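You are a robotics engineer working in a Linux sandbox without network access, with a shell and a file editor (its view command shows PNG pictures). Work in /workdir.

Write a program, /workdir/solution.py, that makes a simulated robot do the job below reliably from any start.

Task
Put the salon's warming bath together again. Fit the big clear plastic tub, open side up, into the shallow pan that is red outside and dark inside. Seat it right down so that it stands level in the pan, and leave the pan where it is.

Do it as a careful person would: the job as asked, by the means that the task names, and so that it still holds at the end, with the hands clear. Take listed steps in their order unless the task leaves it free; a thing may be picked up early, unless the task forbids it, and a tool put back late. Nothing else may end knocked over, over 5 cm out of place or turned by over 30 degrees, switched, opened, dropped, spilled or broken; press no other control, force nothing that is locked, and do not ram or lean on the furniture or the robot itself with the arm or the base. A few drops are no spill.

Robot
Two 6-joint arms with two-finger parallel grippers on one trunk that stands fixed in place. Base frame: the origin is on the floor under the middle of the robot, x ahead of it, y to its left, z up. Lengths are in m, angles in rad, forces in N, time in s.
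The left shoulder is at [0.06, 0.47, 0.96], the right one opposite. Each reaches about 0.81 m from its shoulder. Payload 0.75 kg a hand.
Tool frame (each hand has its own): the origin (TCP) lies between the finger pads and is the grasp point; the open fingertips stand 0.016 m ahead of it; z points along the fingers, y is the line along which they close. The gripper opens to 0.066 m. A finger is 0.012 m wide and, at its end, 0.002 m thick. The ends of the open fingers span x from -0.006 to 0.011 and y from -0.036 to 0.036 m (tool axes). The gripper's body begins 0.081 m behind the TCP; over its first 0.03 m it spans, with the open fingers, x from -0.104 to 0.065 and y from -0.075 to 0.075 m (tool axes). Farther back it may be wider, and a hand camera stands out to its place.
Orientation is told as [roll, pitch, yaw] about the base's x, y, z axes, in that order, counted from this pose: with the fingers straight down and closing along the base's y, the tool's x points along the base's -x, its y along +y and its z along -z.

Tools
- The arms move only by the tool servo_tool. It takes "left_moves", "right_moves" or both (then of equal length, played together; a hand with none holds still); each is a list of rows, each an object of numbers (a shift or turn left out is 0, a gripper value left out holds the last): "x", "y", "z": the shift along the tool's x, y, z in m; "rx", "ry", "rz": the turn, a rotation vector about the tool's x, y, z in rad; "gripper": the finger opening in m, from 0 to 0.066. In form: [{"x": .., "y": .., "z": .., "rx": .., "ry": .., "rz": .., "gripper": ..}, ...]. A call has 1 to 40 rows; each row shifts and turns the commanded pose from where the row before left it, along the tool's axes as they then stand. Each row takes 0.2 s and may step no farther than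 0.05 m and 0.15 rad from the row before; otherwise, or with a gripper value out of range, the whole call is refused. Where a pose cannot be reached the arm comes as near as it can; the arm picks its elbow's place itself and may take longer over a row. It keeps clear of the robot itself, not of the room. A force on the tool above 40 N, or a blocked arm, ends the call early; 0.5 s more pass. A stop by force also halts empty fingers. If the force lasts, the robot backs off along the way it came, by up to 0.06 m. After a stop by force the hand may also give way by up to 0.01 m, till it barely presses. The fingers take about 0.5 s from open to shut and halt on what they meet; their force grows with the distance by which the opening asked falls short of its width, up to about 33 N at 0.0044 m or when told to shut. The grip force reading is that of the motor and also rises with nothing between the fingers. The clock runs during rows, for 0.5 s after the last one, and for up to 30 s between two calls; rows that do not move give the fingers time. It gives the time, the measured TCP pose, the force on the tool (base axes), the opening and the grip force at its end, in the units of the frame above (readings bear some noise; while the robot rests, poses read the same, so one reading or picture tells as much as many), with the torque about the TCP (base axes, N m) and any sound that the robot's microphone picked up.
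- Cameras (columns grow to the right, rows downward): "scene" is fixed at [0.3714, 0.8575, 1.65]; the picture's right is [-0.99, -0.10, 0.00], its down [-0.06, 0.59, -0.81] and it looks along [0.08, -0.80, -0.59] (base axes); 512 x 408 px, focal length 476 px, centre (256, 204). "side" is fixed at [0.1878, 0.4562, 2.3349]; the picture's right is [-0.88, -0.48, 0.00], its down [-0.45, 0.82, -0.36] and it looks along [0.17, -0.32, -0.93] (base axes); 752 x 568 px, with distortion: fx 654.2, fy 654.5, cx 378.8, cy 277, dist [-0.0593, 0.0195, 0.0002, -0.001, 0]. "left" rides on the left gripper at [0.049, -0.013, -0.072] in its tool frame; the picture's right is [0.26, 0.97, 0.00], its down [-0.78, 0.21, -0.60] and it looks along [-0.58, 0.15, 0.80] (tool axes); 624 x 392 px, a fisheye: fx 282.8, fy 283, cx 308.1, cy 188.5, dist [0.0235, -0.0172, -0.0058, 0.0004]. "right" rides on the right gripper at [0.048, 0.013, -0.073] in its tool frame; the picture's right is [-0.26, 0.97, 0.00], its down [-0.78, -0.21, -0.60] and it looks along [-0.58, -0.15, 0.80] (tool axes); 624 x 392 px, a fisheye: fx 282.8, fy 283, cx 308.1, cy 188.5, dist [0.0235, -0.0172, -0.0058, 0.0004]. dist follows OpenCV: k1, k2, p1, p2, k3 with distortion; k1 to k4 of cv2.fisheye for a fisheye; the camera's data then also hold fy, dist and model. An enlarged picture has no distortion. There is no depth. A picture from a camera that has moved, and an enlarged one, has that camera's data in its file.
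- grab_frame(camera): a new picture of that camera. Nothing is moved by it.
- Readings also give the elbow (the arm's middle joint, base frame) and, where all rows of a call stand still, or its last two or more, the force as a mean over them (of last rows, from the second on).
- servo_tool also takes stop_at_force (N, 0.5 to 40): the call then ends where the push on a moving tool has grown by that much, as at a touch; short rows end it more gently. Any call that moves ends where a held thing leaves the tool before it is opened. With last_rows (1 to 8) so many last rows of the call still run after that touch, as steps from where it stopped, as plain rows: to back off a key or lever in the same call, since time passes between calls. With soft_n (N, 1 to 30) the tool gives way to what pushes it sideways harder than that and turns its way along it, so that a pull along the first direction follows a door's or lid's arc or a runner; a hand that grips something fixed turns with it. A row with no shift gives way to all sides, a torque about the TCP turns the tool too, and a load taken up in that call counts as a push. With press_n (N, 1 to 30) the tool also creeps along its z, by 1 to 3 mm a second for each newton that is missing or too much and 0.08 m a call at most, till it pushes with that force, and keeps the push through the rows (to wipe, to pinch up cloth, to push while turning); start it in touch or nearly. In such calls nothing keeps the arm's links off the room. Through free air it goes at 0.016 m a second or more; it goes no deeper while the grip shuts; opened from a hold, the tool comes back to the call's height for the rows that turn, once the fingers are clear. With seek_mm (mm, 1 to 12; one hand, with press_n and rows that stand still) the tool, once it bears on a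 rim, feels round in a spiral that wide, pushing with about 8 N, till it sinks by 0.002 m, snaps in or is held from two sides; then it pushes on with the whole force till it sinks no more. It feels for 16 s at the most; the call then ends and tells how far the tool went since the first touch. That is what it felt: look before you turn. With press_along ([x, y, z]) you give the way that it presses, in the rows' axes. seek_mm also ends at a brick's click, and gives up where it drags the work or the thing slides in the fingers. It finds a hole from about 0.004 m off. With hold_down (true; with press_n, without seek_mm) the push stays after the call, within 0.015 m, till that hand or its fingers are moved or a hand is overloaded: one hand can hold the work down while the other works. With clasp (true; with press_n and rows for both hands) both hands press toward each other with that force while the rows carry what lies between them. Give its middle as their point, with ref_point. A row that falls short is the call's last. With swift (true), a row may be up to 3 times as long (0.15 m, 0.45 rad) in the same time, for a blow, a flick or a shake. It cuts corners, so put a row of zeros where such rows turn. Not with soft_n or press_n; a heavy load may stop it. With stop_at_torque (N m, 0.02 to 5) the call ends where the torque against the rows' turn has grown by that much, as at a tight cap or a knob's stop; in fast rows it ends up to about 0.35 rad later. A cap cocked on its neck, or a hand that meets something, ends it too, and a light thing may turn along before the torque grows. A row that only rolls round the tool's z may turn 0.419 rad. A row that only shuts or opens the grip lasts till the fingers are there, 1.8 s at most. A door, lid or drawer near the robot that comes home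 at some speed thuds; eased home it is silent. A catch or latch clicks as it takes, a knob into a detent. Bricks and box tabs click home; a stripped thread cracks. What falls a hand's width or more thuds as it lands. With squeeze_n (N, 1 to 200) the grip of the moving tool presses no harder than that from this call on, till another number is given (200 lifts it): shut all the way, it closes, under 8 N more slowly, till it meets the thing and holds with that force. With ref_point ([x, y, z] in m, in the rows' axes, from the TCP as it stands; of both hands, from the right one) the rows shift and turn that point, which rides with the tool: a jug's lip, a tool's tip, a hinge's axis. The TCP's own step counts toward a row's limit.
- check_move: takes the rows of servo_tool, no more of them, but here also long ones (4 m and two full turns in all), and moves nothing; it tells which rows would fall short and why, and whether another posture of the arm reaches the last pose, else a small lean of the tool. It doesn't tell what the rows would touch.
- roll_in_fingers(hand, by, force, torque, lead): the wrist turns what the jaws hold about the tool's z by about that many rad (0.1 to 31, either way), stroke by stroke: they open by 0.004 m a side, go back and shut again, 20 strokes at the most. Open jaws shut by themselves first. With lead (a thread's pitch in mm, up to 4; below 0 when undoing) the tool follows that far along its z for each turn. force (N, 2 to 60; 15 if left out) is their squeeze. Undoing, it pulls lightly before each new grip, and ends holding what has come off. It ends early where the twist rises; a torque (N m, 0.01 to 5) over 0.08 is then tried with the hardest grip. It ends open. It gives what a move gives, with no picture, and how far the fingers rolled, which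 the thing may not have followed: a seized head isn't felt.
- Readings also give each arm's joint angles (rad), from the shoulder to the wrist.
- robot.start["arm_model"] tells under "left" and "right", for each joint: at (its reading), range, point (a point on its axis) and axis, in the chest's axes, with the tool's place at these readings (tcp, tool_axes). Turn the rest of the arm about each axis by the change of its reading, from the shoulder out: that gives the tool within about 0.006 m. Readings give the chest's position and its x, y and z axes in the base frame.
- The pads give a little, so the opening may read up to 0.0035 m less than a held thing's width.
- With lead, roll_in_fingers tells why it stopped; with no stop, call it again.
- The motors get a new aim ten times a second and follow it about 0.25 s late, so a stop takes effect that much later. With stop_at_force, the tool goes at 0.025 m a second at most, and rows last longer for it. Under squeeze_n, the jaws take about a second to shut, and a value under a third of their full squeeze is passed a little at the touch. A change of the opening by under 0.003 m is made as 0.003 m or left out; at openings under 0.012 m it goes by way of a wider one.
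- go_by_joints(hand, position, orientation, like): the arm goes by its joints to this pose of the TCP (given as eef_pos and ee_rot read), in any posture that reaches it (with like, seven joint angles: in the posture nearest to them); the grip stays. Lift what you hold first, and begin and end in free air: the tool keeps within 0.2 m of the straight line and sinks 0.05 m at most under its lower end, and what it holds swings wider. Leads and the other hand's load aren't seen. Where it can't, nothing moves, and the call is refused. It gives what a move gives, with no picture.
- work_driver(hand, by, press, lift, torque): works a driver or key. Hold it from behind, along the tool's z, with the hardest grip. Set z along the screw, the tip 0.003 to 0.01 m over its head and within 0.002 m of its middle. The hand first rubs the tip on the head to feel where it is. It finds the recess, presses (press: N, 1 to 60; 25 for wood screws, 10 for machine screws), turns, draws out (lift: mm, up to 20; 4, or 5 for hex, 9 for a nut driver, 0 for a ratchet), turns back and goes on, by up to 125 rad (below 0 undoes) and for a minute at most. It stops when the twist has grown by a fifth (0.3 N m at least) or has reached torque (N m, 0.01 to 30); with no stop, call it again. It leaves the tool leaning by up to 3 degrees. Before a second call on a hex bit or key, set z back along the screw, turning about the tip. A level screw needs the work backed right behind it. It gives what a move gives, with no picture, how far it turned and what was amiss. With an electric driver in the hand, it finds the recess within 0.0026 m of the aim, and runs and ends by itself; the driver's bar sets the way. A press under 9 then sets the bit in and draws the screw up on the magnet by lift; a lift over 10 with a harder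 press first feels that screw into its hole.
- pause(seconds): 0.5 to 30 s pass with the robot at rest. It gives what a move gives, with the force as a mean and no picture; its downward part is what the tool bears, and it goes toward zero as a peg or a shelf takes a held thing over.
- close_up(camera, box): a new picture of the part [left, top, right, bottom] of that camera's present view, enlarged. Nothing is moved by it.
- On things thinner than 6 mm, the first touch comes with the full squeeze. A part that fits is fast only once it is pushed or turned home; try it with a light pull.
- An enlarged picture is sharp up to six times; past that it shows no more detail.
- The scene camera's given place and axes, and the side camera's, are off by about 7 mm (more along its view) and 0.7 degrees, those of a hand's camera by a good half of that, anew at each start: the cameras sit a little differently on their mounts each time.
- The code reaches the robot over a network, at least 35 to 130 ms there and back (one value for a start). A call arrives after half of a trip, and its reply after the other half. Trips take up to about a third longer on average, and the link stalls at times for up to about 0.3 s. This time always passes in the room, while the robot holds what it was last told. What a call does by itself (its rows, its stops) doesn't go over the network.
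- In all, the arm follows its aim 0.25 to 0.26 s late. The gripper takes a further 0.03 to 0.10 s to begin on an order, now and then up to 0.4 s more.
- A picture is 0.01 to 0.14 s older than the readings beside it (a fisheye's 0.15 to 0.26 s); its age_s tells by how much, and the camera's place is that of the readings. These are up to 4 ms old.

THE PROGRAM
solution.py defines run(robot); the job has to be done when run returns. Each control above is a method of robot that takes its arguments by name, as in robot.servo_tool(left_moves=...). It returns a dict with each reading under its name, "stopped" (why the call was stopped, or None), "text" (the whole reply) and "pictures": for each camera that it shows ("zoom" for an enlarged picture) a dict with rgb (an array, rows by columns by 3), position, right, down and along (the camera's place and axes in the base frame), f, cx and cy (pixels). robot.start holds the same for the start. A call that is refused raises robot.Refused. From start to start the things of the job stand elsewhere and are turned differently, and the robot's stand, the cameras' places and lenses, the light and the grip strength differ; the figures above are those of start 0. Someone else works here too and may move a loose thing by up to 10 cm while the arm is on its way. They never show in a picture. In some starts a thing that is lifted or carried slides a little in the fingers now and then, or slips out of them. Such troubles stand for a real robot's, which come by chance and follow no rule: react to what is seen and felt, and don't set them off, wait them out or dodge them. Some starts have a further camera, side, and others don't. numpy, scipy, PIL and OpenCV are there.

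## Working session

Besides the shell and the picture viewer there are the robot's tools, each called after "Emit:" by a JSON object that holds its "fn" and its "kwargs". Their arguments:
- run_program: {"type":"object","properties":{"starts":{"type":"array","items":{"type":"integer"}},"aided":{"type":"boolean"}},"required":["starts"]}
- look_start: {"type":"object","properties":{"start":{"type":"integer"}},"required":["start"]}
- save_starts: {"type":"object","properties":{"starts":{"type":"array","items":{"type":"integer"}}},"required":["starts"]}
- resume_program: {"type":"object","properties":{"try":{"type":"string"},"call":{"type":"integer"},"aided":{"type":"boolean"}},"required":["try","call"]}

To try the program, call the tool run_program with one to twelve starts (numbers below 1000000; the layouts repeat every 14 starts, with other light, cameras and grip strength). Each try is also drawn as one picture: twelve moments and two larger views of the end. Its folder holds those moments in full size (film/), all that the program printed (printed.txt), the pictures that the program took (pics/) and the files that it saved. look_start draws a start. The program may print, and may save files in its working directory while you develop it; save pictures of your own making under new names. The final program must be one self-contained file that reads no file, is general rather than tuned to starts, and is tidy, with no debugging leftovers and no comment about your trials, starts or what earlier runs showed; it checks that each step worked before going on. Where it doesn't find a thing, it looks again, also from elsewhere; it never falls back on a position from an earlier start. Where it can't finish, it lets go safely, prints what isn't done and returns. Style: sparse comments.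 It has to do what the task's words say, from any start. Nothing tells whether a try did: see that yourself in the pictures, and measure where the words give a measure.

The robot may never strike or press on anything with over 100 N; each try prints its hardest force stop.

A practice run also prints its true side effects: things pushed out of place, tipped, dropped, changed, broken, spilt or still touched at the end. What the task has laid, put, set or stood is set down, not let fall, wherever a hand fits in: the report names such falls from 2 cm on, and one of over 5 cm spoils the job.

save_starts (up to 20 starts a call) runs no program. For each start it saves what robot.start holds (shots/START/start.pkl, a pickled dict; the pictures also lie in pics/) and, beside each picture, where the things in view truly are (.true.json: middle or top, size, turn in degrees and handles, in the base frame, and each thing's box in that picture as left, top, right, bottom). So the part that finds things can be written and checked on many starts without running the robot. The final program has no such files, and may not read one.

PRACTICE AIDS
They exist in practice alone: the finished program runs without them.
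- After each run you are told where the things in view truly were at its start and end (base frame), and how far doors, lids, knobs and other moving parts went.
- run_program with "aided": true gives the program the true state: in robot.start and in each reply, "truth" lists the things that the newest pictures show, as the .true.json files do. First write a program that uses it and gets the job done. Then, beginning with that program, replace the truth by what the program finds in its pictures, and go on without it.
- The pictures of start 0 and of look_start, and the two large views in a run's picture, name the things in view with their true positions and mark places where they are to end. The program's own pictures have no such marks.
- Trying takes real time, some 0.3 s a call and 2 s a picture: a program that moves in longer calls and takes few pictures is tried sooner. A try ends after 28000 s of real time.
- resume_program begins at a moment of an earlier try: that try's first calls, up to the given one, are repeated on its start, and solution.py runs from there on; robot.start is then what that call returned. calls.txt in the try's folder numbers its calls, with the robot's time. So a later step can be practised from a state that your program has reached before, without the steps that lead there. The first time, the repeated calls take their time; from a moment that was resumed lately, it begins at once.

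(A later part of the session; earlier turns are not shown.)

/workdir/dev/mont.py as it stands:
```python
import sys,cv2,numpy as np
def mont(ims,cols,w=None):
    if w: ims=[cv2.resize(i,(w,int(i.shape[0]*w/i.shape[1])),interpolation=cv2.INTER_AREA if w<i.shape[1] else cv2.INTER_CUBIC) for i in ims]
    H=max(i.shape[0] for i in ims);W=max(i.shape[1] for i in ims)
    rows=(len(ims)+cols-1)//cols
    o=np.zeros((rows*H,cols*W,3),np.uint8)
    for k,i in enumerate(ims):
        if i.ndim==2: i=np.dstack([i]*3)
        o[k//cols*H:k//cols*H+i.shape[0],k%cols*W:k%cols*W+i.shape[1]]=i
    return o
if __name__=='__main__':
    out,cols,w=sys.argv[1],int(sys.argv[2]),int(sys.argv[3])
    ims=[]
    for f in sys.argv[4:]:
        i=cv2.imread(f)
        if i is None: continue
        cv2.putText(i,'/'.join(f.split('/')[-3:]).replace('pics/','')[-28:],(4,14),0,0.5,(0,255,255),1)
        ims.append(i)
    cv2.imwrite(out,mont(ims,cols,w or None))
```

View /workdir/runs/003_start0/film.png

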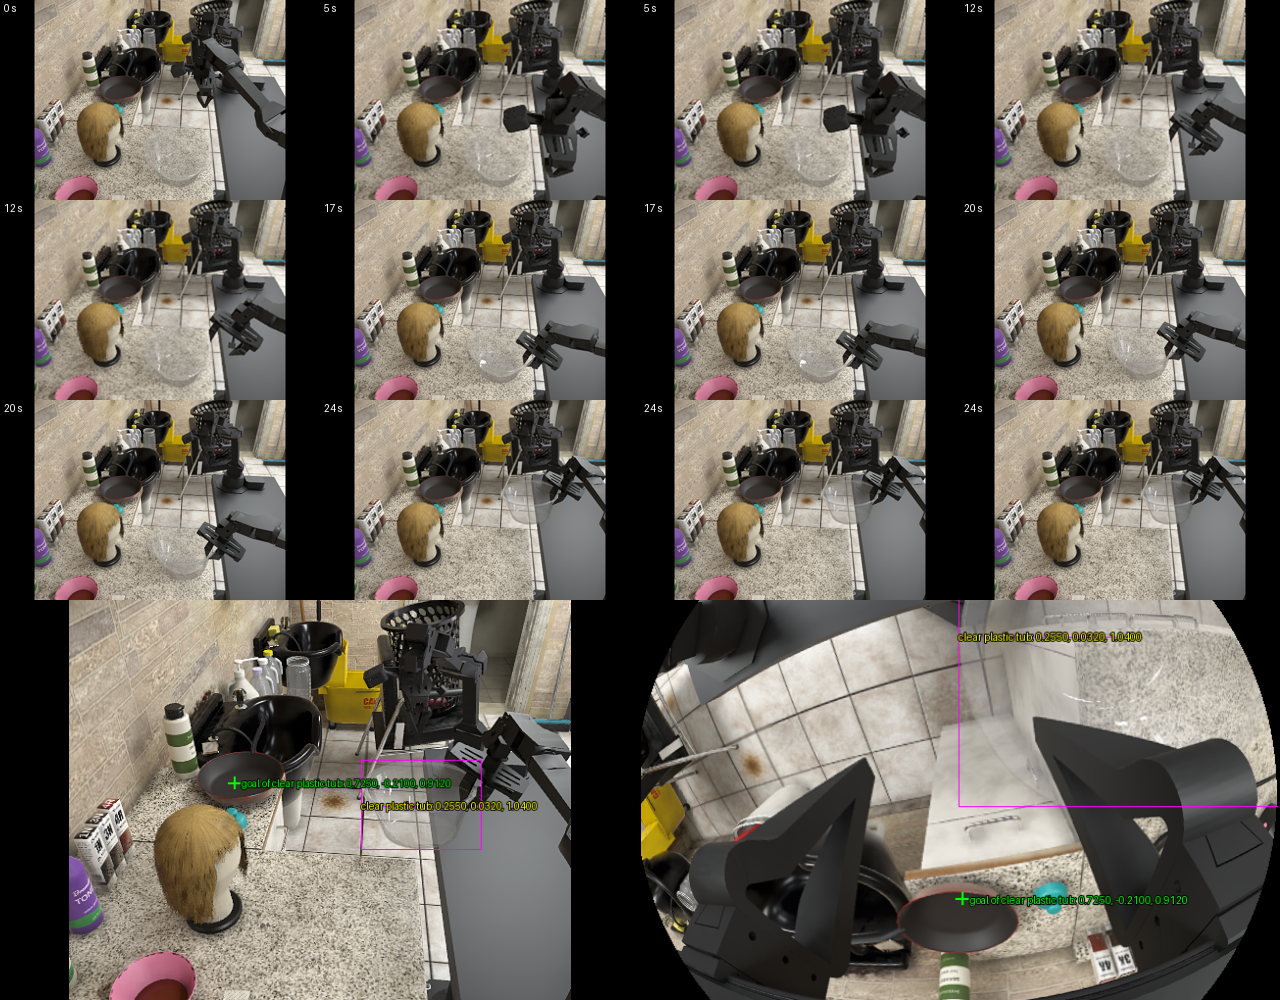

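```bash
cd /workdir; R=runs/003_start0/pics; python3 dev/mont.py view/a.png 2 0 $R/00{7,9,8}_zoom.png $R/013_zoom.png; python3 dev/mont.py view/b.png 2 0 $R/0{12,16,18,20,22,29}_left.png
```

```text
(no output)
```

View /workdir/view/a.png

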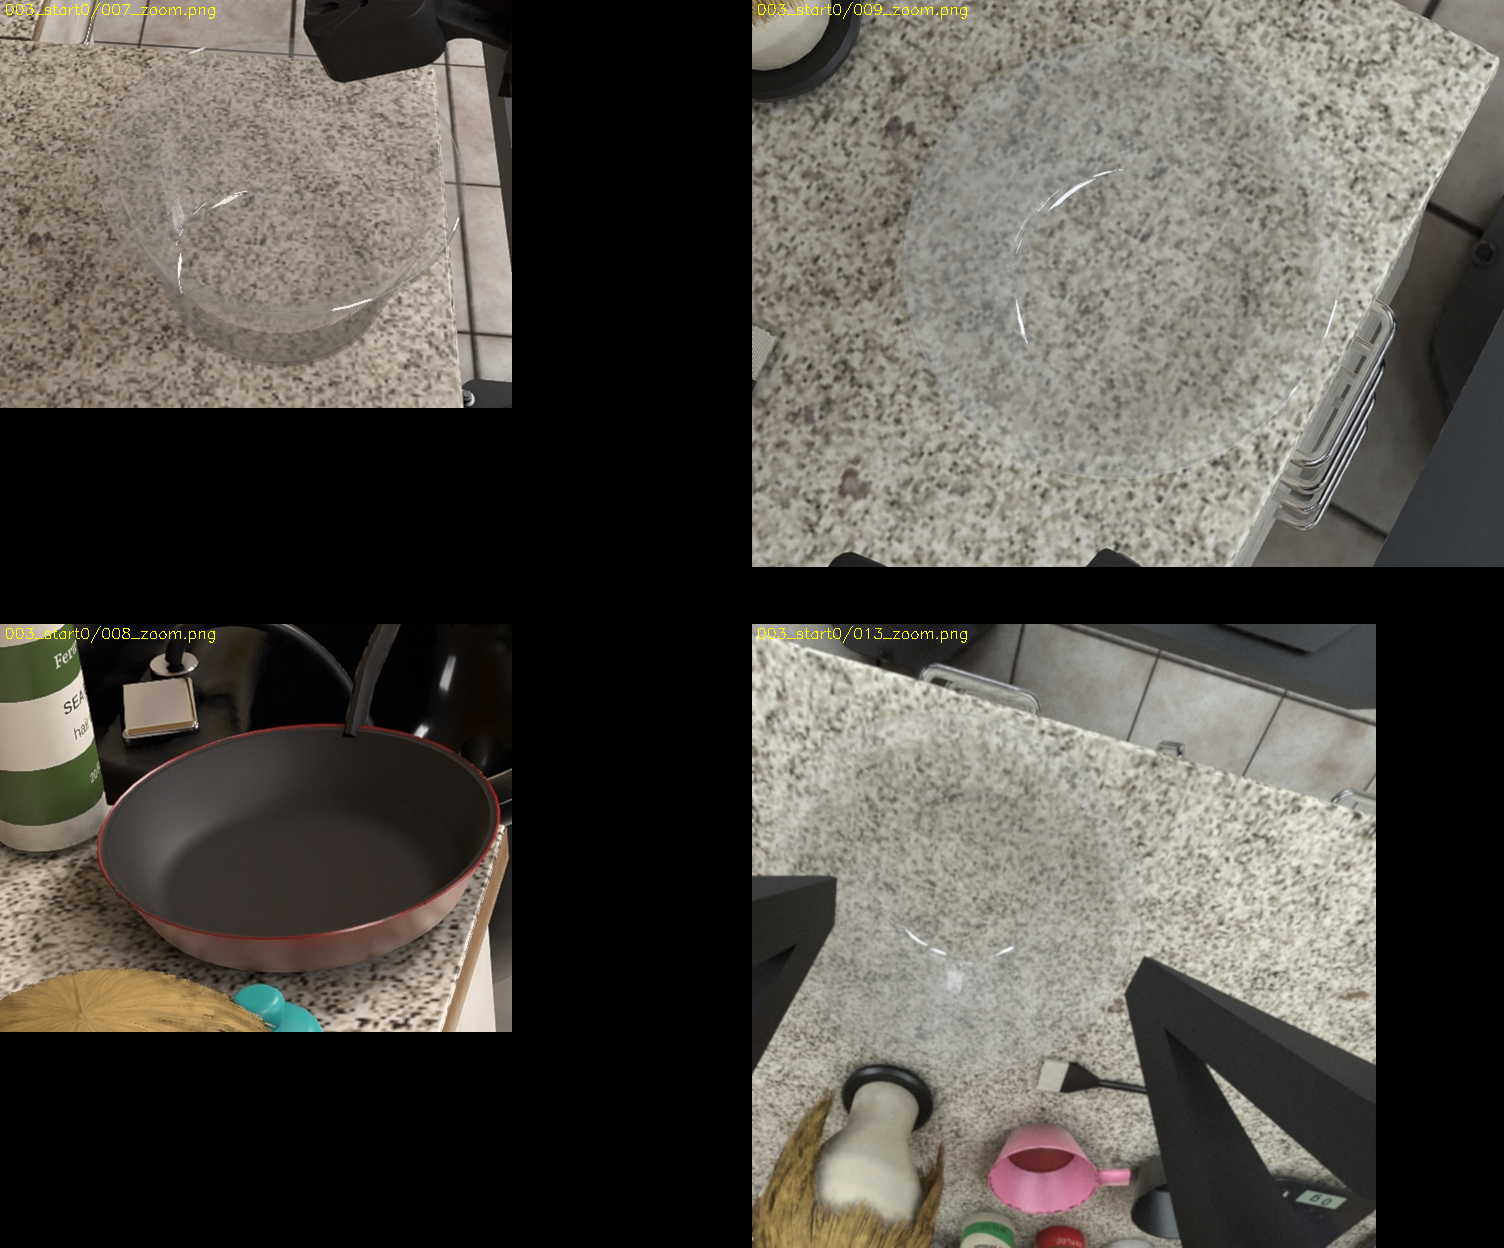

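View /workdir/view/b.png

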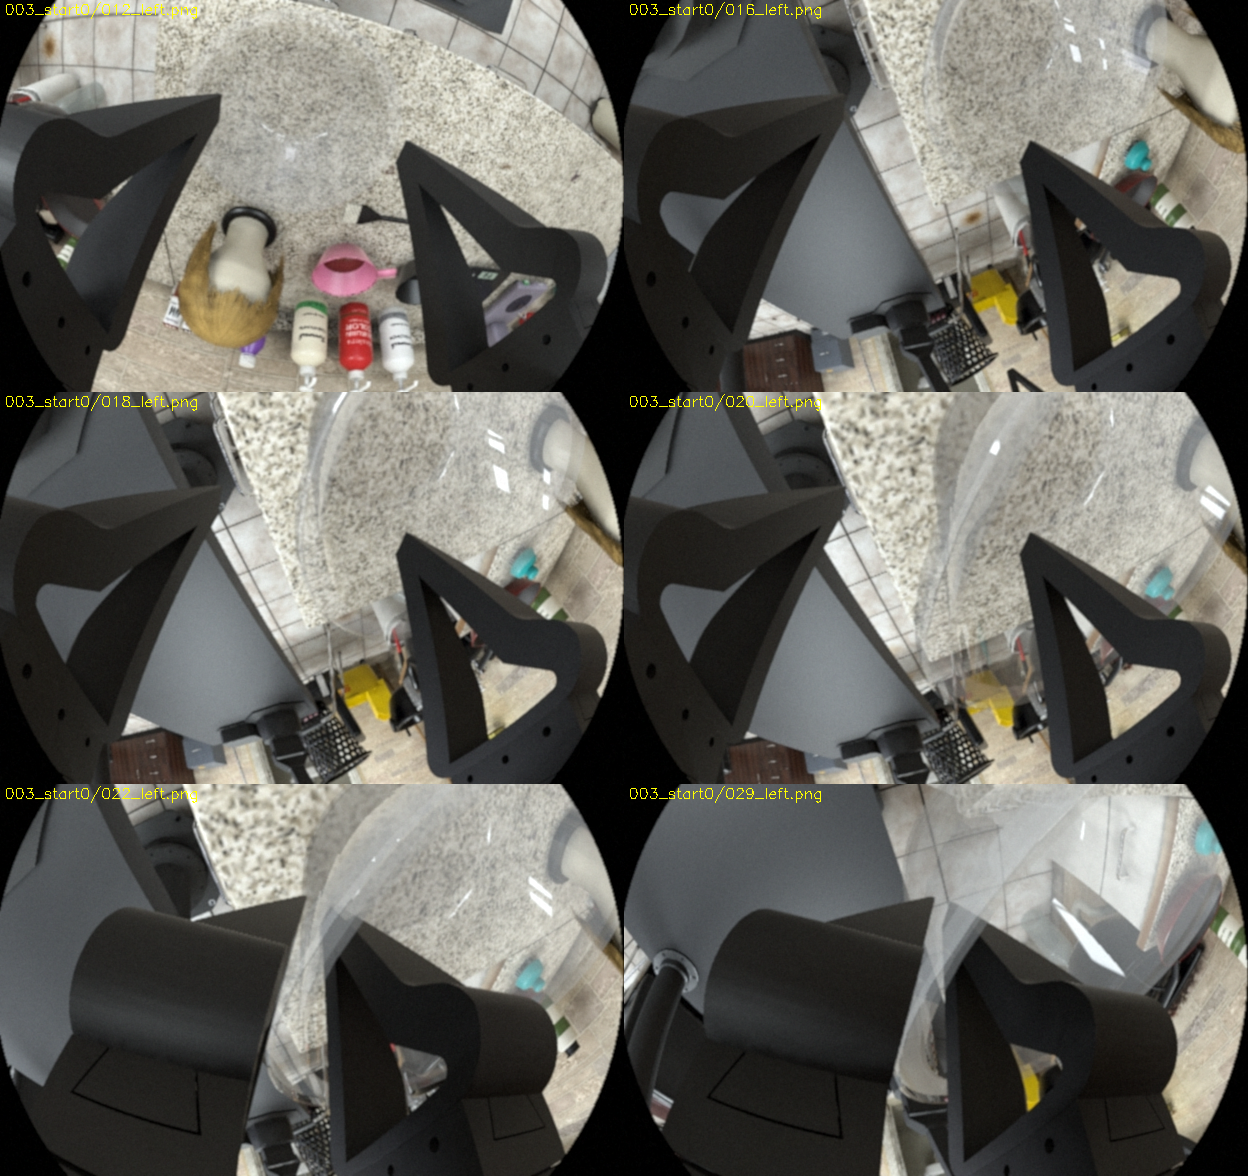

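```bash
cd /workdir; cat > dev/f1.py <<'E'
import sys; sys.path.insert(0,'dev')
from base import *; from mont import mont
import json
def feats(bgr,s):
    f=bgr.astype(np.float32)+8
    g=cv2.GaussianBlur(f,(0,0),s)
    c=np.log(g[...,0]/ (0.5*(g[...,2]+g[...,1])))
    c=c-np.median(c)
    l=f.mean(2); hp=l-cv2.GaussianBlur(l,(0,0),s*1.5); e=np.sqrt(cv2.GaussianBlur(hp*hp,(0,0),s*2))
    e=np.log(e/np.median(e))
    return [bgr,np.clip(128+c*1200,0,255).astype(np.uint8),np.clip(128-e*200,0,255).astype(np.uint8)]
ims=[]
for f,s in (('runs/003_start0/pics/007_zoom.png',2),('runs/003_start0/pics/009_zoom.png',2.5),('runs/003_start0/pics/012_left.png',1.5),('runs/003_start0/pics/016_left.png',1.5)):
    ims+=[cv2.resize(i,(520,int(520*i.shape[0]/i.shape[1]))) for i in feats(cv2.imread(f),s)]
cv2.imwrite('view/a.png',mont(ims,3))
ims=[]
for n in (1,3,6,9,12,16,20,25,15,43):
    im=cv2.imread(f'shots/{n}/pics/000_scene.png')
    b=[t for t in json.load(open(f'shots/{n}/pics/000_scene.true.json'))['things'] if 'tub' in t['name']][0]['box']
    cx,cy=(b[0]+b[2])//2,(b[1]+b[3])//2
    ims+=[cv2.resize(cv2.getRectSubPix(i,(200,200),(cx,cy)),(256,256)) for i in feats(im,1.5)]
cv2.imwrite('view/b.png',mont(ims,6))
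E
python3 dev/f1.py
```

```text
(no output)
```

View /workdir/view/a.png

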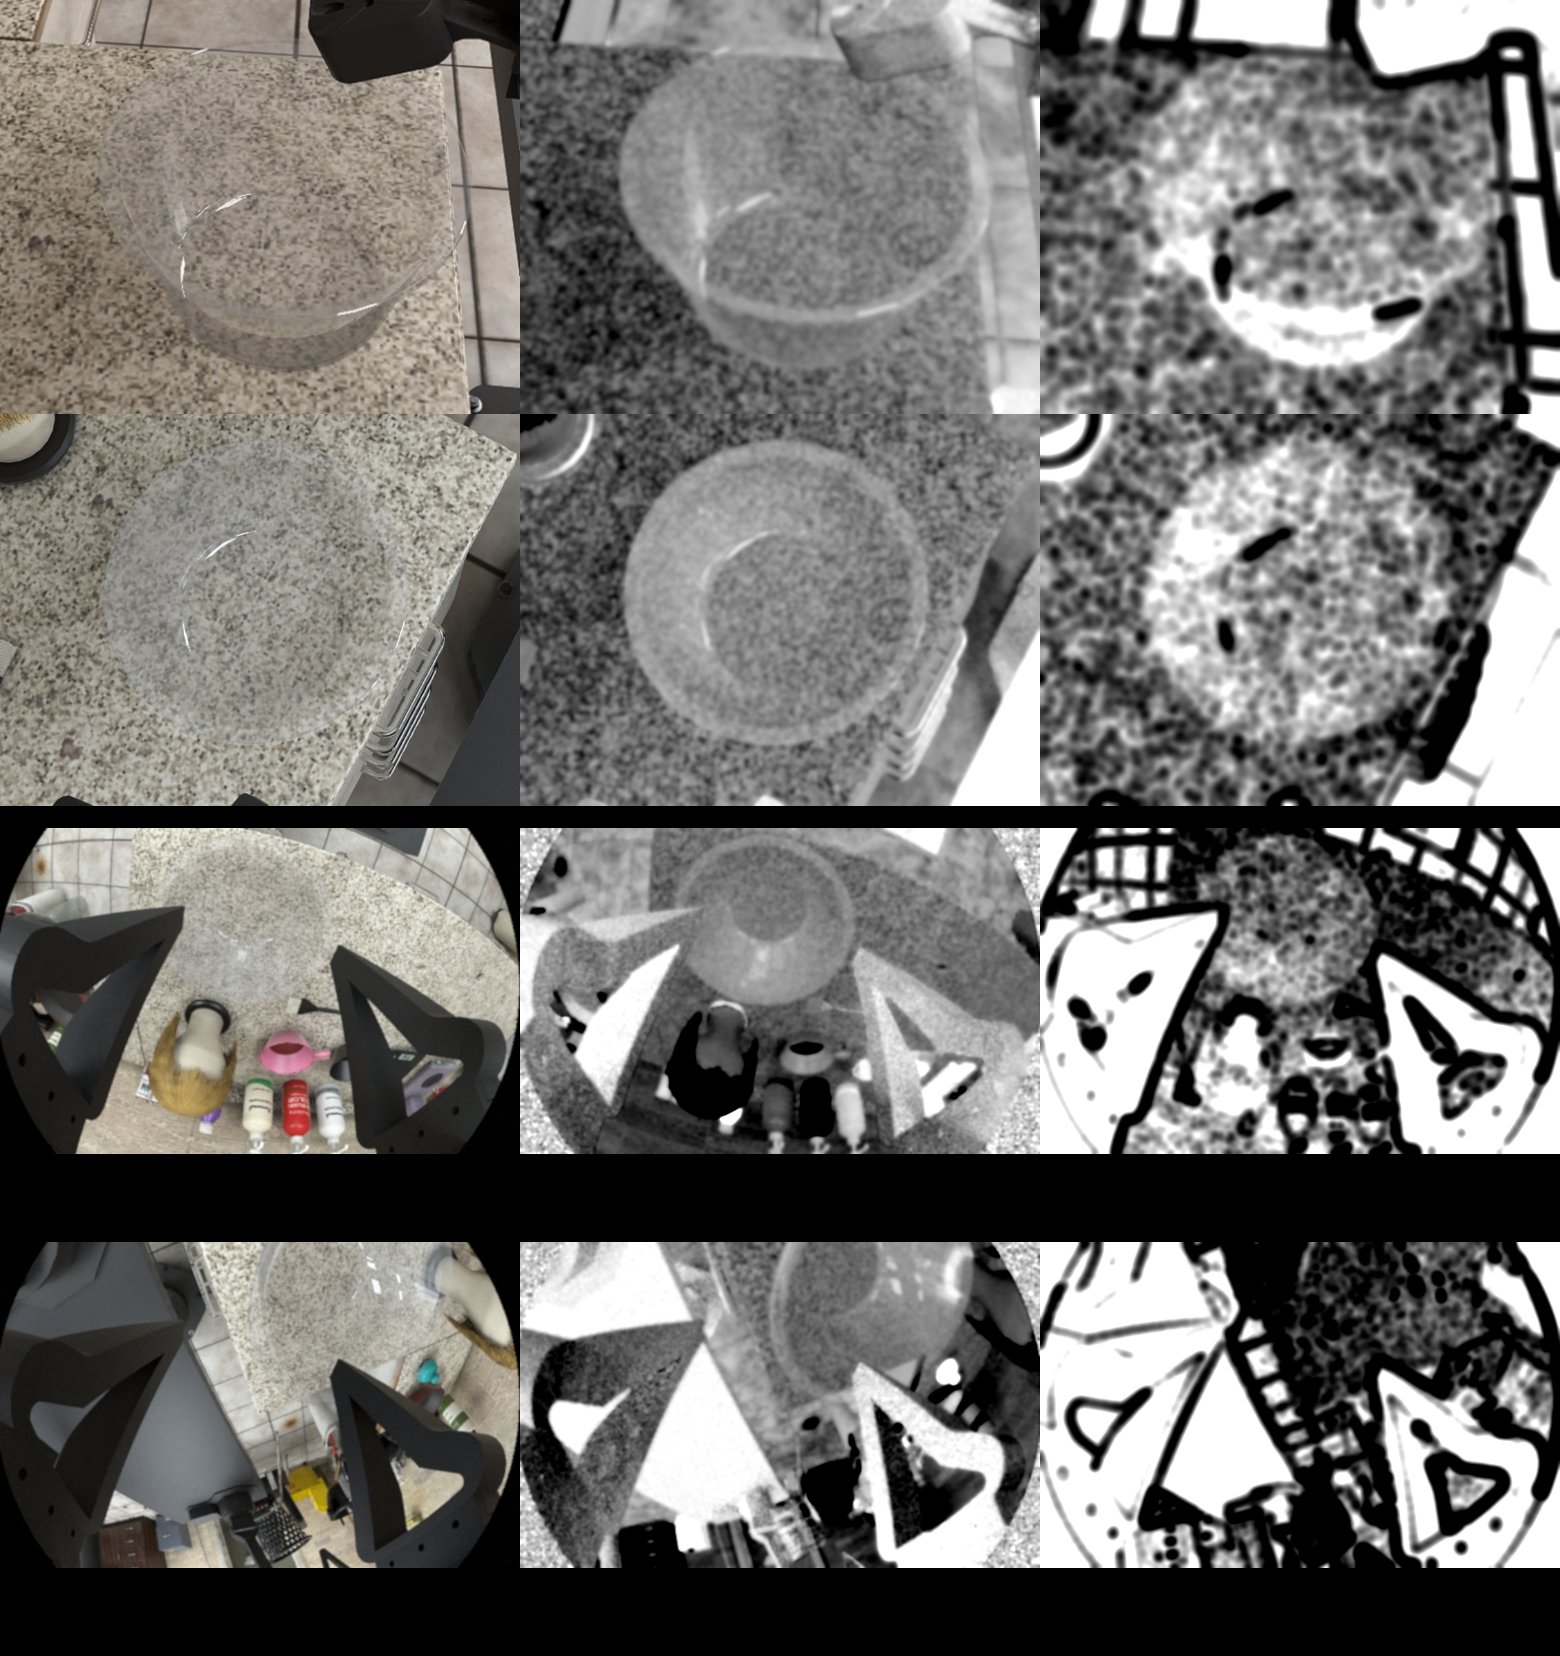

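View /workdir/view/b.png

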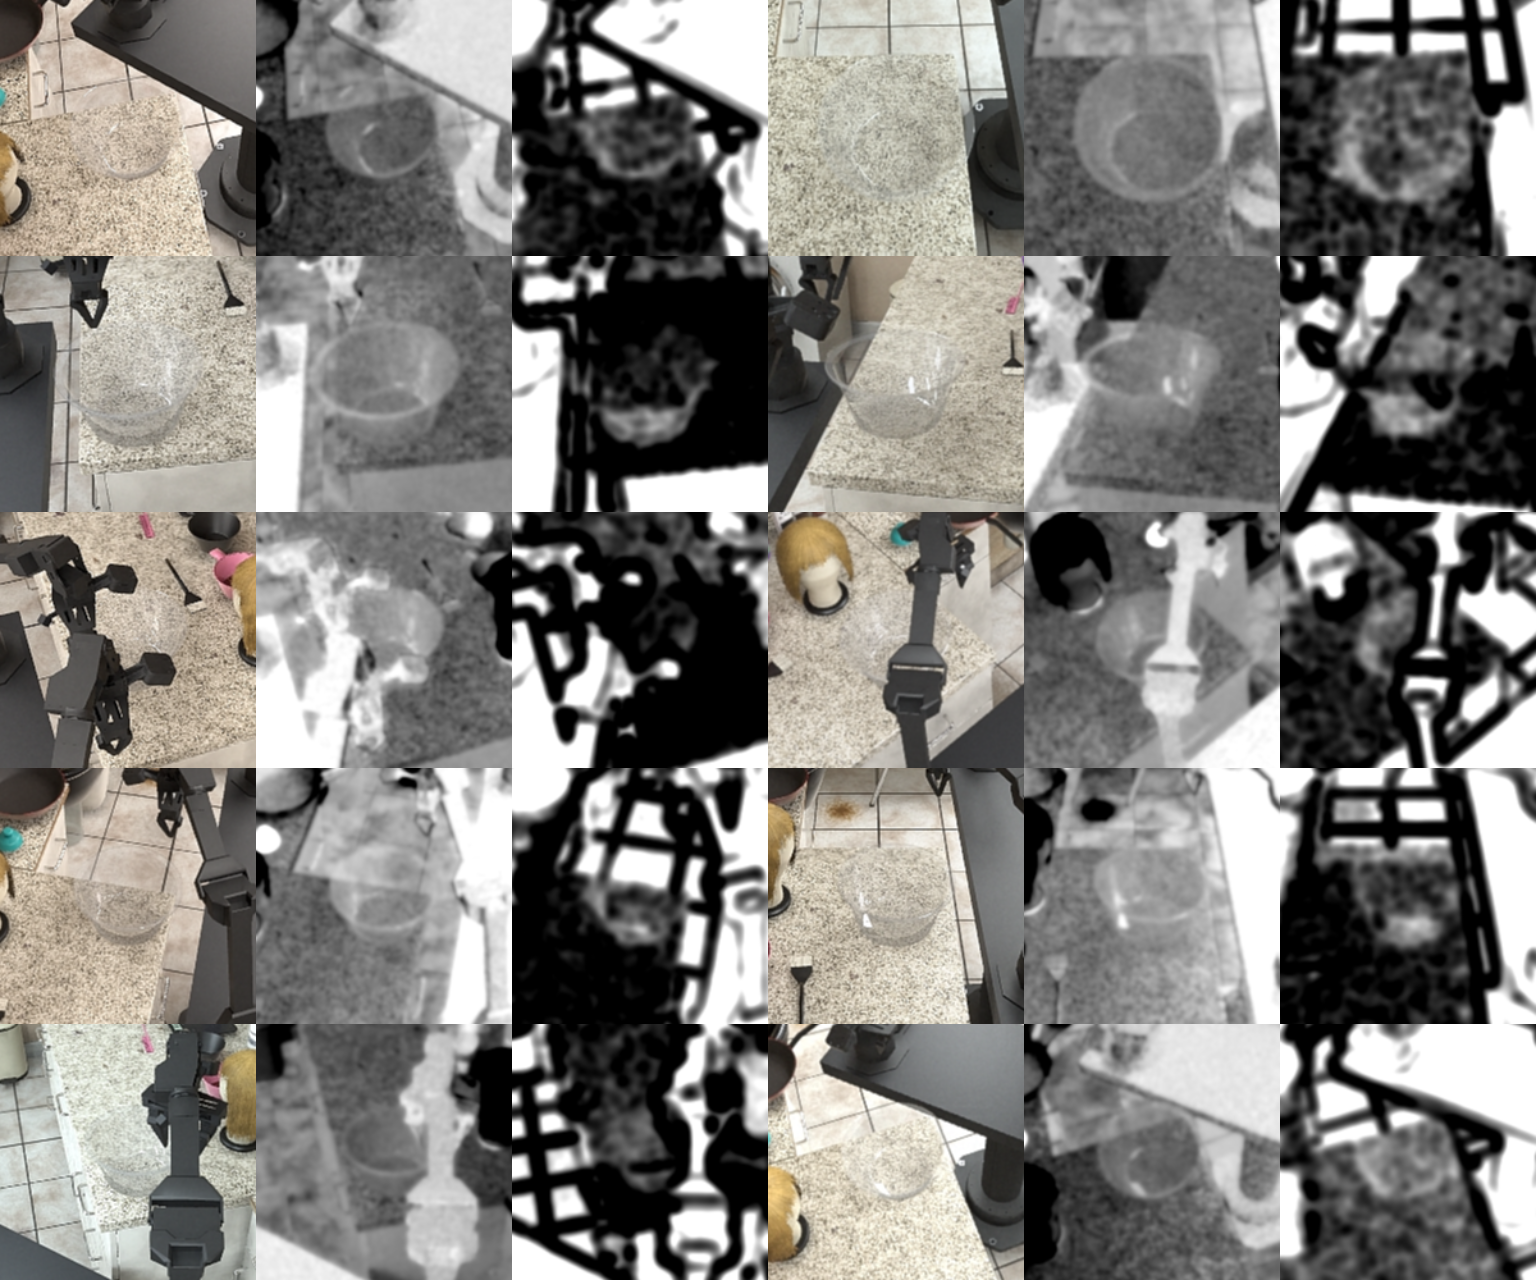

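```bash
cd /workdir; cat > dev/base.py <<'E'
import numpy as np, cv2, pickle
from scipy.spatial.transform import Rotation as Rot
R0=np.diag([-1.,1,-1]); UP=np.array([0,0,1.])
def rot_of(rpy): return Rot.from_euler('xyz',rpy).as_matrix()@R0
def rpy_of(R): return Rot.from_matrix(R@R0).as_euler('xyz')
def unit(v):
    v=np.asarray(v,float); return v/np.linalg.norm(v)
def flat(v): return np.array([v[0],v[1],0.])
def turn(v): return cv2.Rodrigues(np.asarray(v,float))[0]
def turn_of(R): return Rot.from_matrix(R).as_rotvec()
def project(c,P):
    P=np.asarray(P,float)-c['position']
    x,y,z=P@c['right'],P@c['down'],P@c['along']
    m=c.get('model'); fy=c.get('fy',c['f'])
    if m=='fisheye':
        r=np.hypot(x,y)+1e-12; t=np.arctan2(r,z); k=c['dist']; t2=t*t
        s=t*(1+t2*(k[0]+t2*(k[1]+t2*(k[2]+t2*k[3]))))/r
        a,b=x*s,y*s
    else:
        a,b=x/z,y/z
        if m=='radial':
            k1,k2,p1,p2,k3=c['dist']; r2=a*a+b*b; s=1+r2*(k1+r2*(k2+r2*k3))
            a,b=a*s+2*p1*a*b+p2*(r2+2*a*a),b*s+p1*(r2+2*b*b)+2*p2*a*b
    return np.stack([c['cx']+c['f']*a,c['cy']+fy*b],-1)
class Kin:
    def __init__(s,start,name):
        m=start['arm_model'][name]; s.use=[0,1,3,4,5,6]
        C=np.array(start['chest axes']).T; o=np.array(start['chest position'])
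        s.at=np.array(m['at'])[s.use]; s.range=np.array(m['range'])[s.use]
        s.point=np.array(m['point'])[s.use]@C.T+o; s.axis=np.array([unit(C@m['axis'][i]) for i in s.use])
        s.tcp=C@m['tcp']+o; s.R=Rot.from_matrix(C@np.array(m['tool_axes']).T).as_matrix(); s.shoulder=s.point[1]
    def fk(s,q):
        R=np.eye(3);t=np.zeros(3);P=[];A=[]
        for p,a,d in zip(s.point,s.axis,q-s.at):
            P.append(R@p+t);A.append(R@a);r=turn(a*d);t=t+R@(p-r@p);R=R@r
        p=R@s.tcp+t;A=np.array(A)
        return p,R@s.R,np.hstack([np.cross(A,p-np.array(P)),A*0.2]).T
    def ik(s,p,R,q):
        for i in range(60):
            p1,R1,J=s.fk(q); e=np.r_[p-p1,0.2*turn_of(R@R1.T)]
            if np.linalg.norm(e)<3e-4: break
            d=np.linalg.solve(J.T@J+1e-4*np.eye(6),J.T@e); d*=min(1,0.3/np.abs(d).max())
            q=np.clip(q+d,s.range[:,0]+0.03,s.range[:,1]-0.03)
        return q,np.linalg.norm(e)
def rows_between(p0,Ra,p1,Rb,step=0.04,ang=0.12,n=None):
    rv=turn_of(Ra.T@Rb)
    n=n or max(1,int(np.ceil(max(np.linalg.norm(p1-p0)/step,np.linalg.norm(rv)/ang))))
    out=[];R=Ra;d=turn(rv/n)
    for i in range(n):
        s=R.T@(p1-p0)/n
        out.append(dict(zip(('x','y','z','rx','ry','rz'),map(float,[*s,*(rv/n)]))));R=R@d
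    return out
LOG=[]
class Arm:
    def __init__(s,robot,name):
        s.r,s.n=robot,name; s.upd(robot.start); s.k=Kin(robot.start,name); s.sign=1 if name=='left' else -1
    def upd(s,o):
        s.o=o; s.p=np.array(o[s.n+'_eef_pos']); s.R=rot_of(o[s.n+'_ee_rot']); s.q=np.array(o[s.n+'_joint angles'])[[0,1,3,4,5,6]]
        s.open=o[s.n+'_opening']; s.F=np.array(o[s.n+'_wrist_force'])
    def rows(s,rows,**k):
        for i in range(0,len(rows),40):
            o=s.r.servo_tool(**{s.n+'_moves':rows[i:i+40]},**k); s.upd(o)
            if o['stopped']: break
        return o
    def go(s,p,R=None,step=0.04,tol=0.003,tries=3,say=True,**k):
        R=s.R if R is None else R; p=np.array(p,float)
        q,e=s.k.ik(p,R,s.q); errs=[]
        for i in range(tries):
            o=s.rows(rows_between(s.p,s.R,p,R,step)+[{}],**k)
            errs.append(((s.p-p)*1000).round(0).tolist())
            if o['stopped'] or np.linalg.norm(s.p-p)<tol: break
        if say: print(s.n,'go',p.round(3),'ik',round(e*1000,1),'err',errs,np.degrees(turn_of(s.R@R.T)).round(1),'F',s.F,'q',s.q.round(2),'open',s.open,o['stopped'] or '')
        return o
    def grip(s,w,**k): return s.rows([{'gripper':w},{},{}],**k)
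def keep(o,tag):
    LOG.append((tag,{k:v for k,v in o.items() if k!='text'})); return o
def dump(name='log.pkl'):
    pickle.dump(LOG,open(name,'wb'))
def truth(o,name):
    for t in o.get('truth',[]):
        if t['name']==name: return t
def true_pan(o):
    t=truth(o,'red pan')
    if 'top' in t: return np.array(t['top'])
    a=np.radians(t['yaw']); return np.array([t['centre'][0]-0.0805*np.cos(a),t['centre'][1]-0.0805*np.sin(a),0.909])
def box_around(c,P,pad=4):
    u=project(c,P); h,w=c['rgb'].shape[:2]
    return [int(max(0,u[:,0].min()-pad)),int(max(0,u[:,1].min()-pad)),int(min(w,u[:,0].max()+pad)),int(min(h,u[:,1].max()+pad))]
def ring(c,r,z,n=64):
    a=np.linspace(0,2*np.pi,n,endpoint=False)
    return np.stack([c[0]+r*np.cos(a),c[1]+r*np.sin(a),np.full(n,z)],1)
def grasp_R(inward,tilt,sign):
    inward=unit([inward[0],inward[1],0])
    z=np.sin(tilt)*inward-np.cos(tilt)*UP
    y=sign*(np.cos(tilt)*inward+np.sin(tilt)*UP)
    return np.stack([np.cross(y,z),y,z],1)
E
cat > dev/e2.py <<'E'
def run(robot):
    s=robot.start
    L=Arm(robot,'left'); Rr=Arm(robot,'right')
    Rr.go([0.3,-0.35,1.15],tries=1)
    def tt(tag,A=None,pic=False):
        o=robot.grab_frame(camera='scene'); t=truth(o,'clear plastic tub'); c=np.array(t['centre'])
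        msg=f"   {tag}: {c} tilt {t['tilt']} yaw {t['yaw']} z {t['foot_top_z']}"
        if A: msg+=f" inhand {(A.R.T@(c-A.p)*1000).round(0)} open {A.open} handtilt {np.degrees(np.arccos(-A.R[2,2])):.1f}"
        print(msg)
        if pic: keep(robot.grab_frame(camera=A.n),tag)
        return c
    try:
        for depth,tilt in ((0.02,25),(0.035,25),(0.05,25),(0.035,32)):
            print('== depth',depth,'tilt',tilt)
            tub=tt('before')
            inward=unit(flat(tub-L.k.shoulder)); R=grasp_R(inward,np.radians(tilt),1)
            g=tub-inward*0.117; g[2]=1.028; g=g+depth*R[:,2]
            L.go(g-(depth+0.05)*R[:,2],R)
            keep(robot.grab_frame(camera='left'),'pre')
            L.go(g,R,step=0.015)
            tt('at',L,True)
            L.grip(0); tt('shut',L,True)
            L.go(g+[0,0,0.04],R,step=0.01); tt('up',L,True)
            if depth==0.035 and tilt==25:
                o=robot.pause(seconds=5); L.upd(o); tt('up 5s',L)
                R2=turn([0,0,-0.6])@R
                L.go([0.17,0.2,1.06],R2,step=0.02); c=tt('over',L,True)
                Rv=grasp_R([0,1,0],np.radians(35),1); z=unit([0,0.7,-0.7]); x=unit([0,0.7,0.7]); 
                z=unit([-0.2,0.55,-0.8]); x=-unit(np.array([-0.3,1,0])-z*(z@[-0.3,1,0])); Rv=np.stack([x,np.cross(z,x),z],1)
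                Rr.go([0.3,-0.2,1.02],Rv)
                p=keep(robot.grab_frame(camera='right'),'side')['pictures']['right']
                keep(robot.close_up(camera='right',box=box_around(p,np.vstack([ring(c,.15,c[2]+.08),ring(c,.1,c[2]-.08)]))),'sidez')
                for cam in ('scene','side'):
                    keep(robot.close_up(camera=cam,box=box_around(s['pictures'][cam],np.vstack([ring(c,.15,c[2]+.08),ring(c,.1,c[2]-.08)]))),cam+'z')
                Rr.go([0.3,-0.35,1.15],R0,tries=1)
                L.go(g+[0,0,0.04],R,step=0.02); tt('back',L)
            L.go(g,R,step=0.005,tries=2); tt('down',L)
            L.grip(0.066); tt('open',L)
            L.go(g-(depth+0.05)*R[:,2],R,step=0.02,tries=1)
    finally: dump()
E
cat dev/base.py dev/e2.py > solution.py
```

```text
(no output)
```

Emit:
{"fn": "run_program", "kwargs": {"starts": [0], "aided": true}}

```text
start 0: the program ran to its end; ended at 94 s after 98 calls; force stops 0; side effects: none; picture: runs/004_start0/film.png
truly, at the start (base frame, m): clear plastic tub middle [0.381, 0.288, 0.966], turned -1.0 degrees; red pan top [0.725, -0.21, 0.909], turned -92.0 degrees; blonde wig middle [0.673, 0.249, 1.031], turned -105.0 degrees; top perm drawer middle [0.436, 0.262, 0.757], slid to 0.0 (shut 0.0, open 0.352)
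truly, at the end (base frame, m): clear plastic tub middle [0.421, 0.289, 0.966], turned 14.0 degrees; red pan top [0.725, -0.21, 0.909], turned -92.0 degrees; top perm drawer middle [0.436, 0.262, 0.757], slid to 0.0 (shut 0.0, open 0.352); black tint brush middle [0.569, 0.525, 0.908], turned -86.0 degrees; blonde wig middle [0.673, 0.249, 1.031], turned -105.0 degrees
truly, parts that move: top perm drawer slides from 0 (shut) to 352 (open) mm: 0 at the start, 0 to 0 on the way, 0 at the end; second perm drawer slides from 0 (shut) to 352 (open) mm: 0 at the start, 0 to 0 on the way, 0 at the end
  2.38 -0.01  0.84 -1.56] open 0.0655 
   at: [0.386 0.293 0.966] tilt 0 yaw 6.0 z [0.905, 1.028] inhand [-0. 78. 56.] open 0.0655 handtilt 25.2
   shut: [0.395 0.295 0.974] tilt 6 yaw 11.0 z [0.894, 1.053] inhand [ 7. 88. 52.] open 0.0031 handtilt 25.4
left go [0.302 0.339 1.023] ik 0.0 err [[-2.0, 1.0, -13.0], [-1.0, 0.0, -0.0]] [0.  0.3 0.2] F [  1.7  -0.4 -10.8] q [ 0.5  -0.55  2.26 -0.    1.   -1.57] open 0.0031 
   up: [0.392 0.296 1.012] tilt 6 yaw 11.0 z [0.934, 1.09] inhand [ 5. 87. 52.] open 0.0031 handtilt 24.7
left go [0.302 0.339 0.983] ik 0.0 err [[2.0, -1.0, 11.0], [1.0, 0.0, 1.0]] [-0.  -0.4 -0.3] F [1.9 0.5 9. ] q [ 0.5  -0.52  2.38 -0.    0.83 -1.58] open 0.0027 
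   down: [0.395 0.297 0.974] tilt 6 yaw 11.0 z [0.894, 1.053] inhand [ 8. 87. 51.] open 0.0027 handtilt 25.4
   open: [0.4   0.292 0.966] tilt 0 yaw 10.0 z [0.905, 1.028] inhand [ 6. 90. 61.] open 0.0659 handtilt 25.4
left go [0.265 0.359 1.073] ik 0.0 err [[0.0, -0.0, -10.0]] [ 0.6  1.4 -0.1] F [-0.4 -3.  -9.2] q [ 0.5  -0.7   2.2   0.    1.22 -1.58] open 0.0659 
== depth 0.035 tilt 32
   before: [0.4   0.292 0.966] tilt 0 yaw 10.0 z [0.905, 1.028]
left go [0.273 0.359 1.07 ] ik 0.0 err [[0.0, -0.0, 6.0], [1.0, -0.0, 1.0]] [-0.1 -0.4  0.1] F [ 3.7 -4.6 10.4] q [ 0.48 -0.77  2.26 -0.    1.08 -1.57] open 0.0659 
left go [0.313 0.338 0.998] ik 0.0 err [[-1.0, 1.0, 4.0], [-0.0, -0.0, -2.0]] [ 0.1  0.4 -0.3] F [-1.2  1.1  1.1] q [ 0.48 -0.56  2.4   0.01  0.75 -1.59] open 0.0659 
   at: [0.4   0.292 0.966] tilt 0 yaw 10.0 z [0.905, 1.028] inhand [ 1. 68. 77.] open 0.0659 handtilt 31.6
   shut: [0.408 0.295 0.983] tilt 10 yaw 15.0 z [0.894, 1.072] inhand [ 7. 84. 64.] open 0.0043 handtilt 31.1
left go [0.313 0.338 1.038] ik 0.0 err [[0.0, 1.0, -9.0], [-0.0, 0.0, 0.0]] [ 0.2 -0.  -0. ] F [  1.3   0.7 -10.1] q [ 0.48 -0.6   2.28 -0.    0.9  -1.57] open 0.0043 
   up: [0.408 0.293 1.029] tilt 10 yaw 14.0 z [0.938, 1.12] inhand [ 5. 84. 64.] open 0.0043 handtilt 31.9
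left go [0.313 0.338 0.998] ik 0.0 err [[1.0, -1.0, 13.0], [1.0, -0.0, -1.0]] [-0.3 -0.3  0.1] F [0.2 1.6 3. ] q [ 0.48 -0.56  2.4   0.    0.74 -1.57] open 0.0043 
   down: [0.411 0.295 0.988] tilt 11 yaw 15.0 z [0.896, 1.081] inhand [ 8. 84. 65.] open 0.0043 handtilt 32.4
   open: [0.421 0.289 0.966] tilt 0 yaw 14.0 z [0.905, 1.028] inhand [ 6. 83. 89.] open 0.0659 handtilt 32.2
left go [0.273 0.359 1.07 ] ik 0.0 err [[-0.0, -1.0, -9.0]] [ 0.7  1.4 -0.4] F [ 0.7 -1.9 -9.6] q [ 0.48 -0.75  2.27  0.    1.08 -1.58] open 0.0659
```

```bash
cd /workdir; grep -v ' go ' runs/004_start0/printed.txt; grep ' go ' runs/004_start0/printed.txt | head -14 | cut -c1-150; ls runs/004_start0;  ls runs/004_start0/pics | grep -e zoom -e right | grep png; python3 dev/mont.py view/a.png 3 0 runs/004_start0/pics/*zoom.png
```

```text
== depth 0.02 tilt 25
   before: [0.381 0.288 0.966] tilt 0 yaw -1.0 z [0.905, 1.028]
   at: [0.381 0.288 0.966] tilt 0 yaw -1.0 z [0.905, 1.028] inhand [-0. 81. 85.] open 0.0659 handtilt 24.9
   shut: [0.383 0.291 0.968] tilt 1 yaw 2.0 z [0.904, 1.032] inhand [ 4. 82. 82.] open 0.0082 handtilt 24.8
   up: [0.38  0.293 1.004] tilt 3 yaw 2.0 z [0.937, 1.071] inhand [ 3. 77. 86.] open 0.0078 handtilt 24.7
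   down: [0.381 0.293 0.969] tilt 2 yaw 2.0 z [0.902, 1.035] inhand [ 5. 77. 85.] open 0.0078 handtilt 25.9
   open: [0.38  0.292 0.966] tilt 0 yaw 2.0 z [0.905, 1.028] inhand [ 4. 76. 87.] open 0.0659 handtilt 25.8
== depth 0.035 tilt 25
   before: [0.38  0.292 0.966] tilt 0 yaw 2.0 z [0.905, 1.028]
   at: [0.38  0.292 0.966] tilt 0 yaw 2.0 z [0.905, 1.028] inhand [ 2. 80. 71.] open 0.0659 handtilt 24.9
   shut: [0.383 0.297 0.97 ] tilt 3 yaw 7.0 z [0.901, 1.04] inhand [ 7. 83. 66.] open 0.0062 handtilt 24.7
   up: [0.383 0.295 1.011] tilt 3 yaw 6.0 z [0.941, 1.081] inhand [ 4. 84. 66.] open 0.0062 handtilt 24.9
   up 5s: [0.384 0.295 1.014] tilt 3 yaw 6.0 z [0.943, 1.085] inhand [ 4. 84. 67.] open 0.0062 handtilt 25.3
   over: [0.216 0.108 1.034] tilt 3 yaw -29.0 z [0.966, 1.102] inhand [ 0. 83. 66.] open 0.0062 handtilt 24.7
   back: [0.385 0.296 1.01 ] tilt 3 yaw 6.0 z [0.941, 1.08] inhand [ 5. 84. 67.] open 0.0062 handtilt 25.0
   down: [0.384 0.296 0.973] tilt 3 yaw 6.0 z [0.903, 1.042] inhand [ 6. 84. 67.] open 0.0062 handtilt 25.0
   open: [0.386 0.293 0.966] tilt 0 yaw 6.0 z [0.905, 1.028] inhand [ 4. 83. 73.] open 0.0655 handtilt 25.0
== depth 0.05 tilt 25
   before: [0.386 0.293 0.966] tilt 0 yaw 6.0 z [0.905, 1.028]
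   at: [0.386 0.293 0.966] tilt 0 yaw 6.0 z [0.905, 1.028] inhand [-0. 78. 56.] open 0.0655 handtilt 25.2
   shut: [0.395 0.295 0.974] tilt 6 yaw 11.0 z [0.894, 1.053] inhand [ 7. 88. 52.] open 0.0031 handtilt 25.4
   up: [0.392 0.296 1.012] tilt 6 yaw 11.0 z [0.934, 1.09] inhand [ 5. 87. 52.] open 0.0031 handtilt 24.7
   down: [0.395 0.297 0.974] tilt 6 yaw 11.0 z [0.894, 1.053] inhand [ 8. 87. 51.] open 0.0027 handtilt 25.4
   open: [0.4   0.292 0.966] tilt 0 yaw 10.0 z [0.905, 1.028] inhand [ 6. 90. 61.] open 0.0659 handtilt 25.4
== depth 0.035 tilt 32
   before: [0.4   0.292 0.966] tilt 0 yaw 10.0 z [0.905, 1.028]
   at: [0.4   0.292 0.966] tilt 0 yaw 10.0 z [0.905, 1.028] inhand [ 1. 68. 77.] open 0.0659 handtilt 31.6
   shut: [0.408 0.295 0.983] tilt 10 yaw 15.0 z [0.894, 1.072] inhand [ 7. 84. 64.] open 0.0043 handtilt 31.1
   up: [0.408 0.293 1.029] tilt 10 yaw 14.0 z [0.938, 1.12] inhand [ 5. 84. 64.] open 0.0043 handtilt 31.9
   down: [0.411 0.295 0.988] tilt 11 yaw 15.0 z [0.896, 1.081] inhand [ 8. 84. 65.] open 0.0043 handtilt 32.4
   open: [0.421 0.289 0.966] tilt 0 yaw 14.0 z [0.905, 1.028] inhand [ 6. 83. 89.] open 0.0659 handtilt 32.2
right go [ 0.3  -0.35  1.15] ik 0.2 err [[0.0, -0.0, -1.0]] [ 0.3  0.9 -0.1] F [10.1  7.5  9.1] q [ 0.46 -0.25  1.54  0.    1.87  0.46] open 0.0659 
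left go [0.261 0.356 1.073] ik 0.1 err [[0.0, 0.0, 0.0]] [-0.4 -0.  -0.1] F [ 6.8 -6.3  8.9] q [ 0.51 -0.72  2.19  0.01  1.23 -1.58] open 0.0659 
left go [0.287 0.342 1.01 ] ik 0.2 err [[-1.0, 1.0, 4.0], [0.0, 0.0, -1.0]] [ 0.1  0.  -0. ] F [-0.1  1.1  5.1] q [ 0.52 -0.6   2.34 -0.    0.96 -1.57
left go [0.287 0.342 1.05 ] ik 0.0 err [[0.0, 1.0, -10.0], [-0.0, 0.0, -0.0]] [0.1 0.3 0.4] F [  1.3   1.5 -10.4] q [ 0.52 -0.61  2.21 -0.    1.11 -1.
left go [0.287 0.342 1.01 ] ik 0.0 err [[1.0, -1.0, 9.0], [-0.0, 0.0, 2.0]] [-0.5 -0.7 -0. ] F [ 0.5 -0.6  7.7] q [ 0.52 -0.61  2.34  0.    0.96 -1.57
left go [0.261 0.356 1.073] ik 0.2 err [[0.0, -0.0, -9.0]] [ 0.6  1.3 -0.1] F [ 0.4 -2.2 -9.3] q [ 0.51 -0.7   2.21  0.    1.23 -1.58] open 0.0659 
left go [0.259 0.359 1.073] ik 0.2 err [[1.0, -0.0, -0.0]] [ 0.1 -0.  -0.3] F [ 1.  -1.4 -9.8] q [ 0.51 -0.72  2.19 -0.    1.23 -1.58] open 0.0659 
left go [0.291 0.342 0.996] ik 0.0 err [[2.0, -1.0, 11.0], [-1.0, -1.0, 1.0]] [-0.3  0.3 -0.3] F [-0.5 -1.4  8.7] q [ 0.5  -0.58  2.37  0.01  0.92 -1.
left go [0.291 0.342 1.036] ik 0.0 err [[-2.0, 1.0, -11.0], [-0.0, 0.0, -0.0]] [ 0.1  0.  -0.2] F [  1.2  -1.6 -10.4] q [ 0.51 -0.6   2.25  0.    1.05
left go [0.17 0.2  1.06] ik 0.0 err [[-0.0, 3.0, 2.0], [-0.0, 0.0, -0.0]] [ 0.4 -0.1  0.1] F [-5.8  9.6 -7.9] q [ 1.22 -0.5   2.1  -0.06  1.11 -1.44] 
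right go [ 0.3  -0.2   1.02] ik 0.0 err [[-1.0, -3.0, 2.0], [-0.0, 0.0, -0.0]] [ 0.1 -0.1 -0. ] F [-11.5  -5.8  -4.8] q [ 0.52 -0.09  1.94  0.66  1.24
right go [ 0.3  -0.35  1.15] ik 0.0 err [[-0.0, 1.0, 0.0]] [0.7 0.  0.5] F [-10.7  -4.  -12.6] q [ 0.46 -0.26  1.55  0.01  1.85  0.45] open 0.0659 
left go [0.291 0.342 1.036] ik 0.0 err [[1.0, -4.0, 4.0], [1.0, 0.0, -1.0]] [ 0.2 -0.1  0.5] F [3.5 0.8 7.6] q [ 0.51 -0.59  2.25 -0.01  1.05 -1.56] o
left go [0.291 0.342 0.996] ik 0.0 err [[-0.0, -0.0, 2.0]] [-0.1  0.  -0. ] F [0.1 1.2 8.2] q [ 0.51 -0.58  2.37  0.    0.92 -1.57] open 0.0062 
calls.txt
film
film.png
log.pkl
pics
printed.txt
solution.py
000_right.png
047_right.png
048_zoom.png
049_zoom.png
050_zoom.png
```

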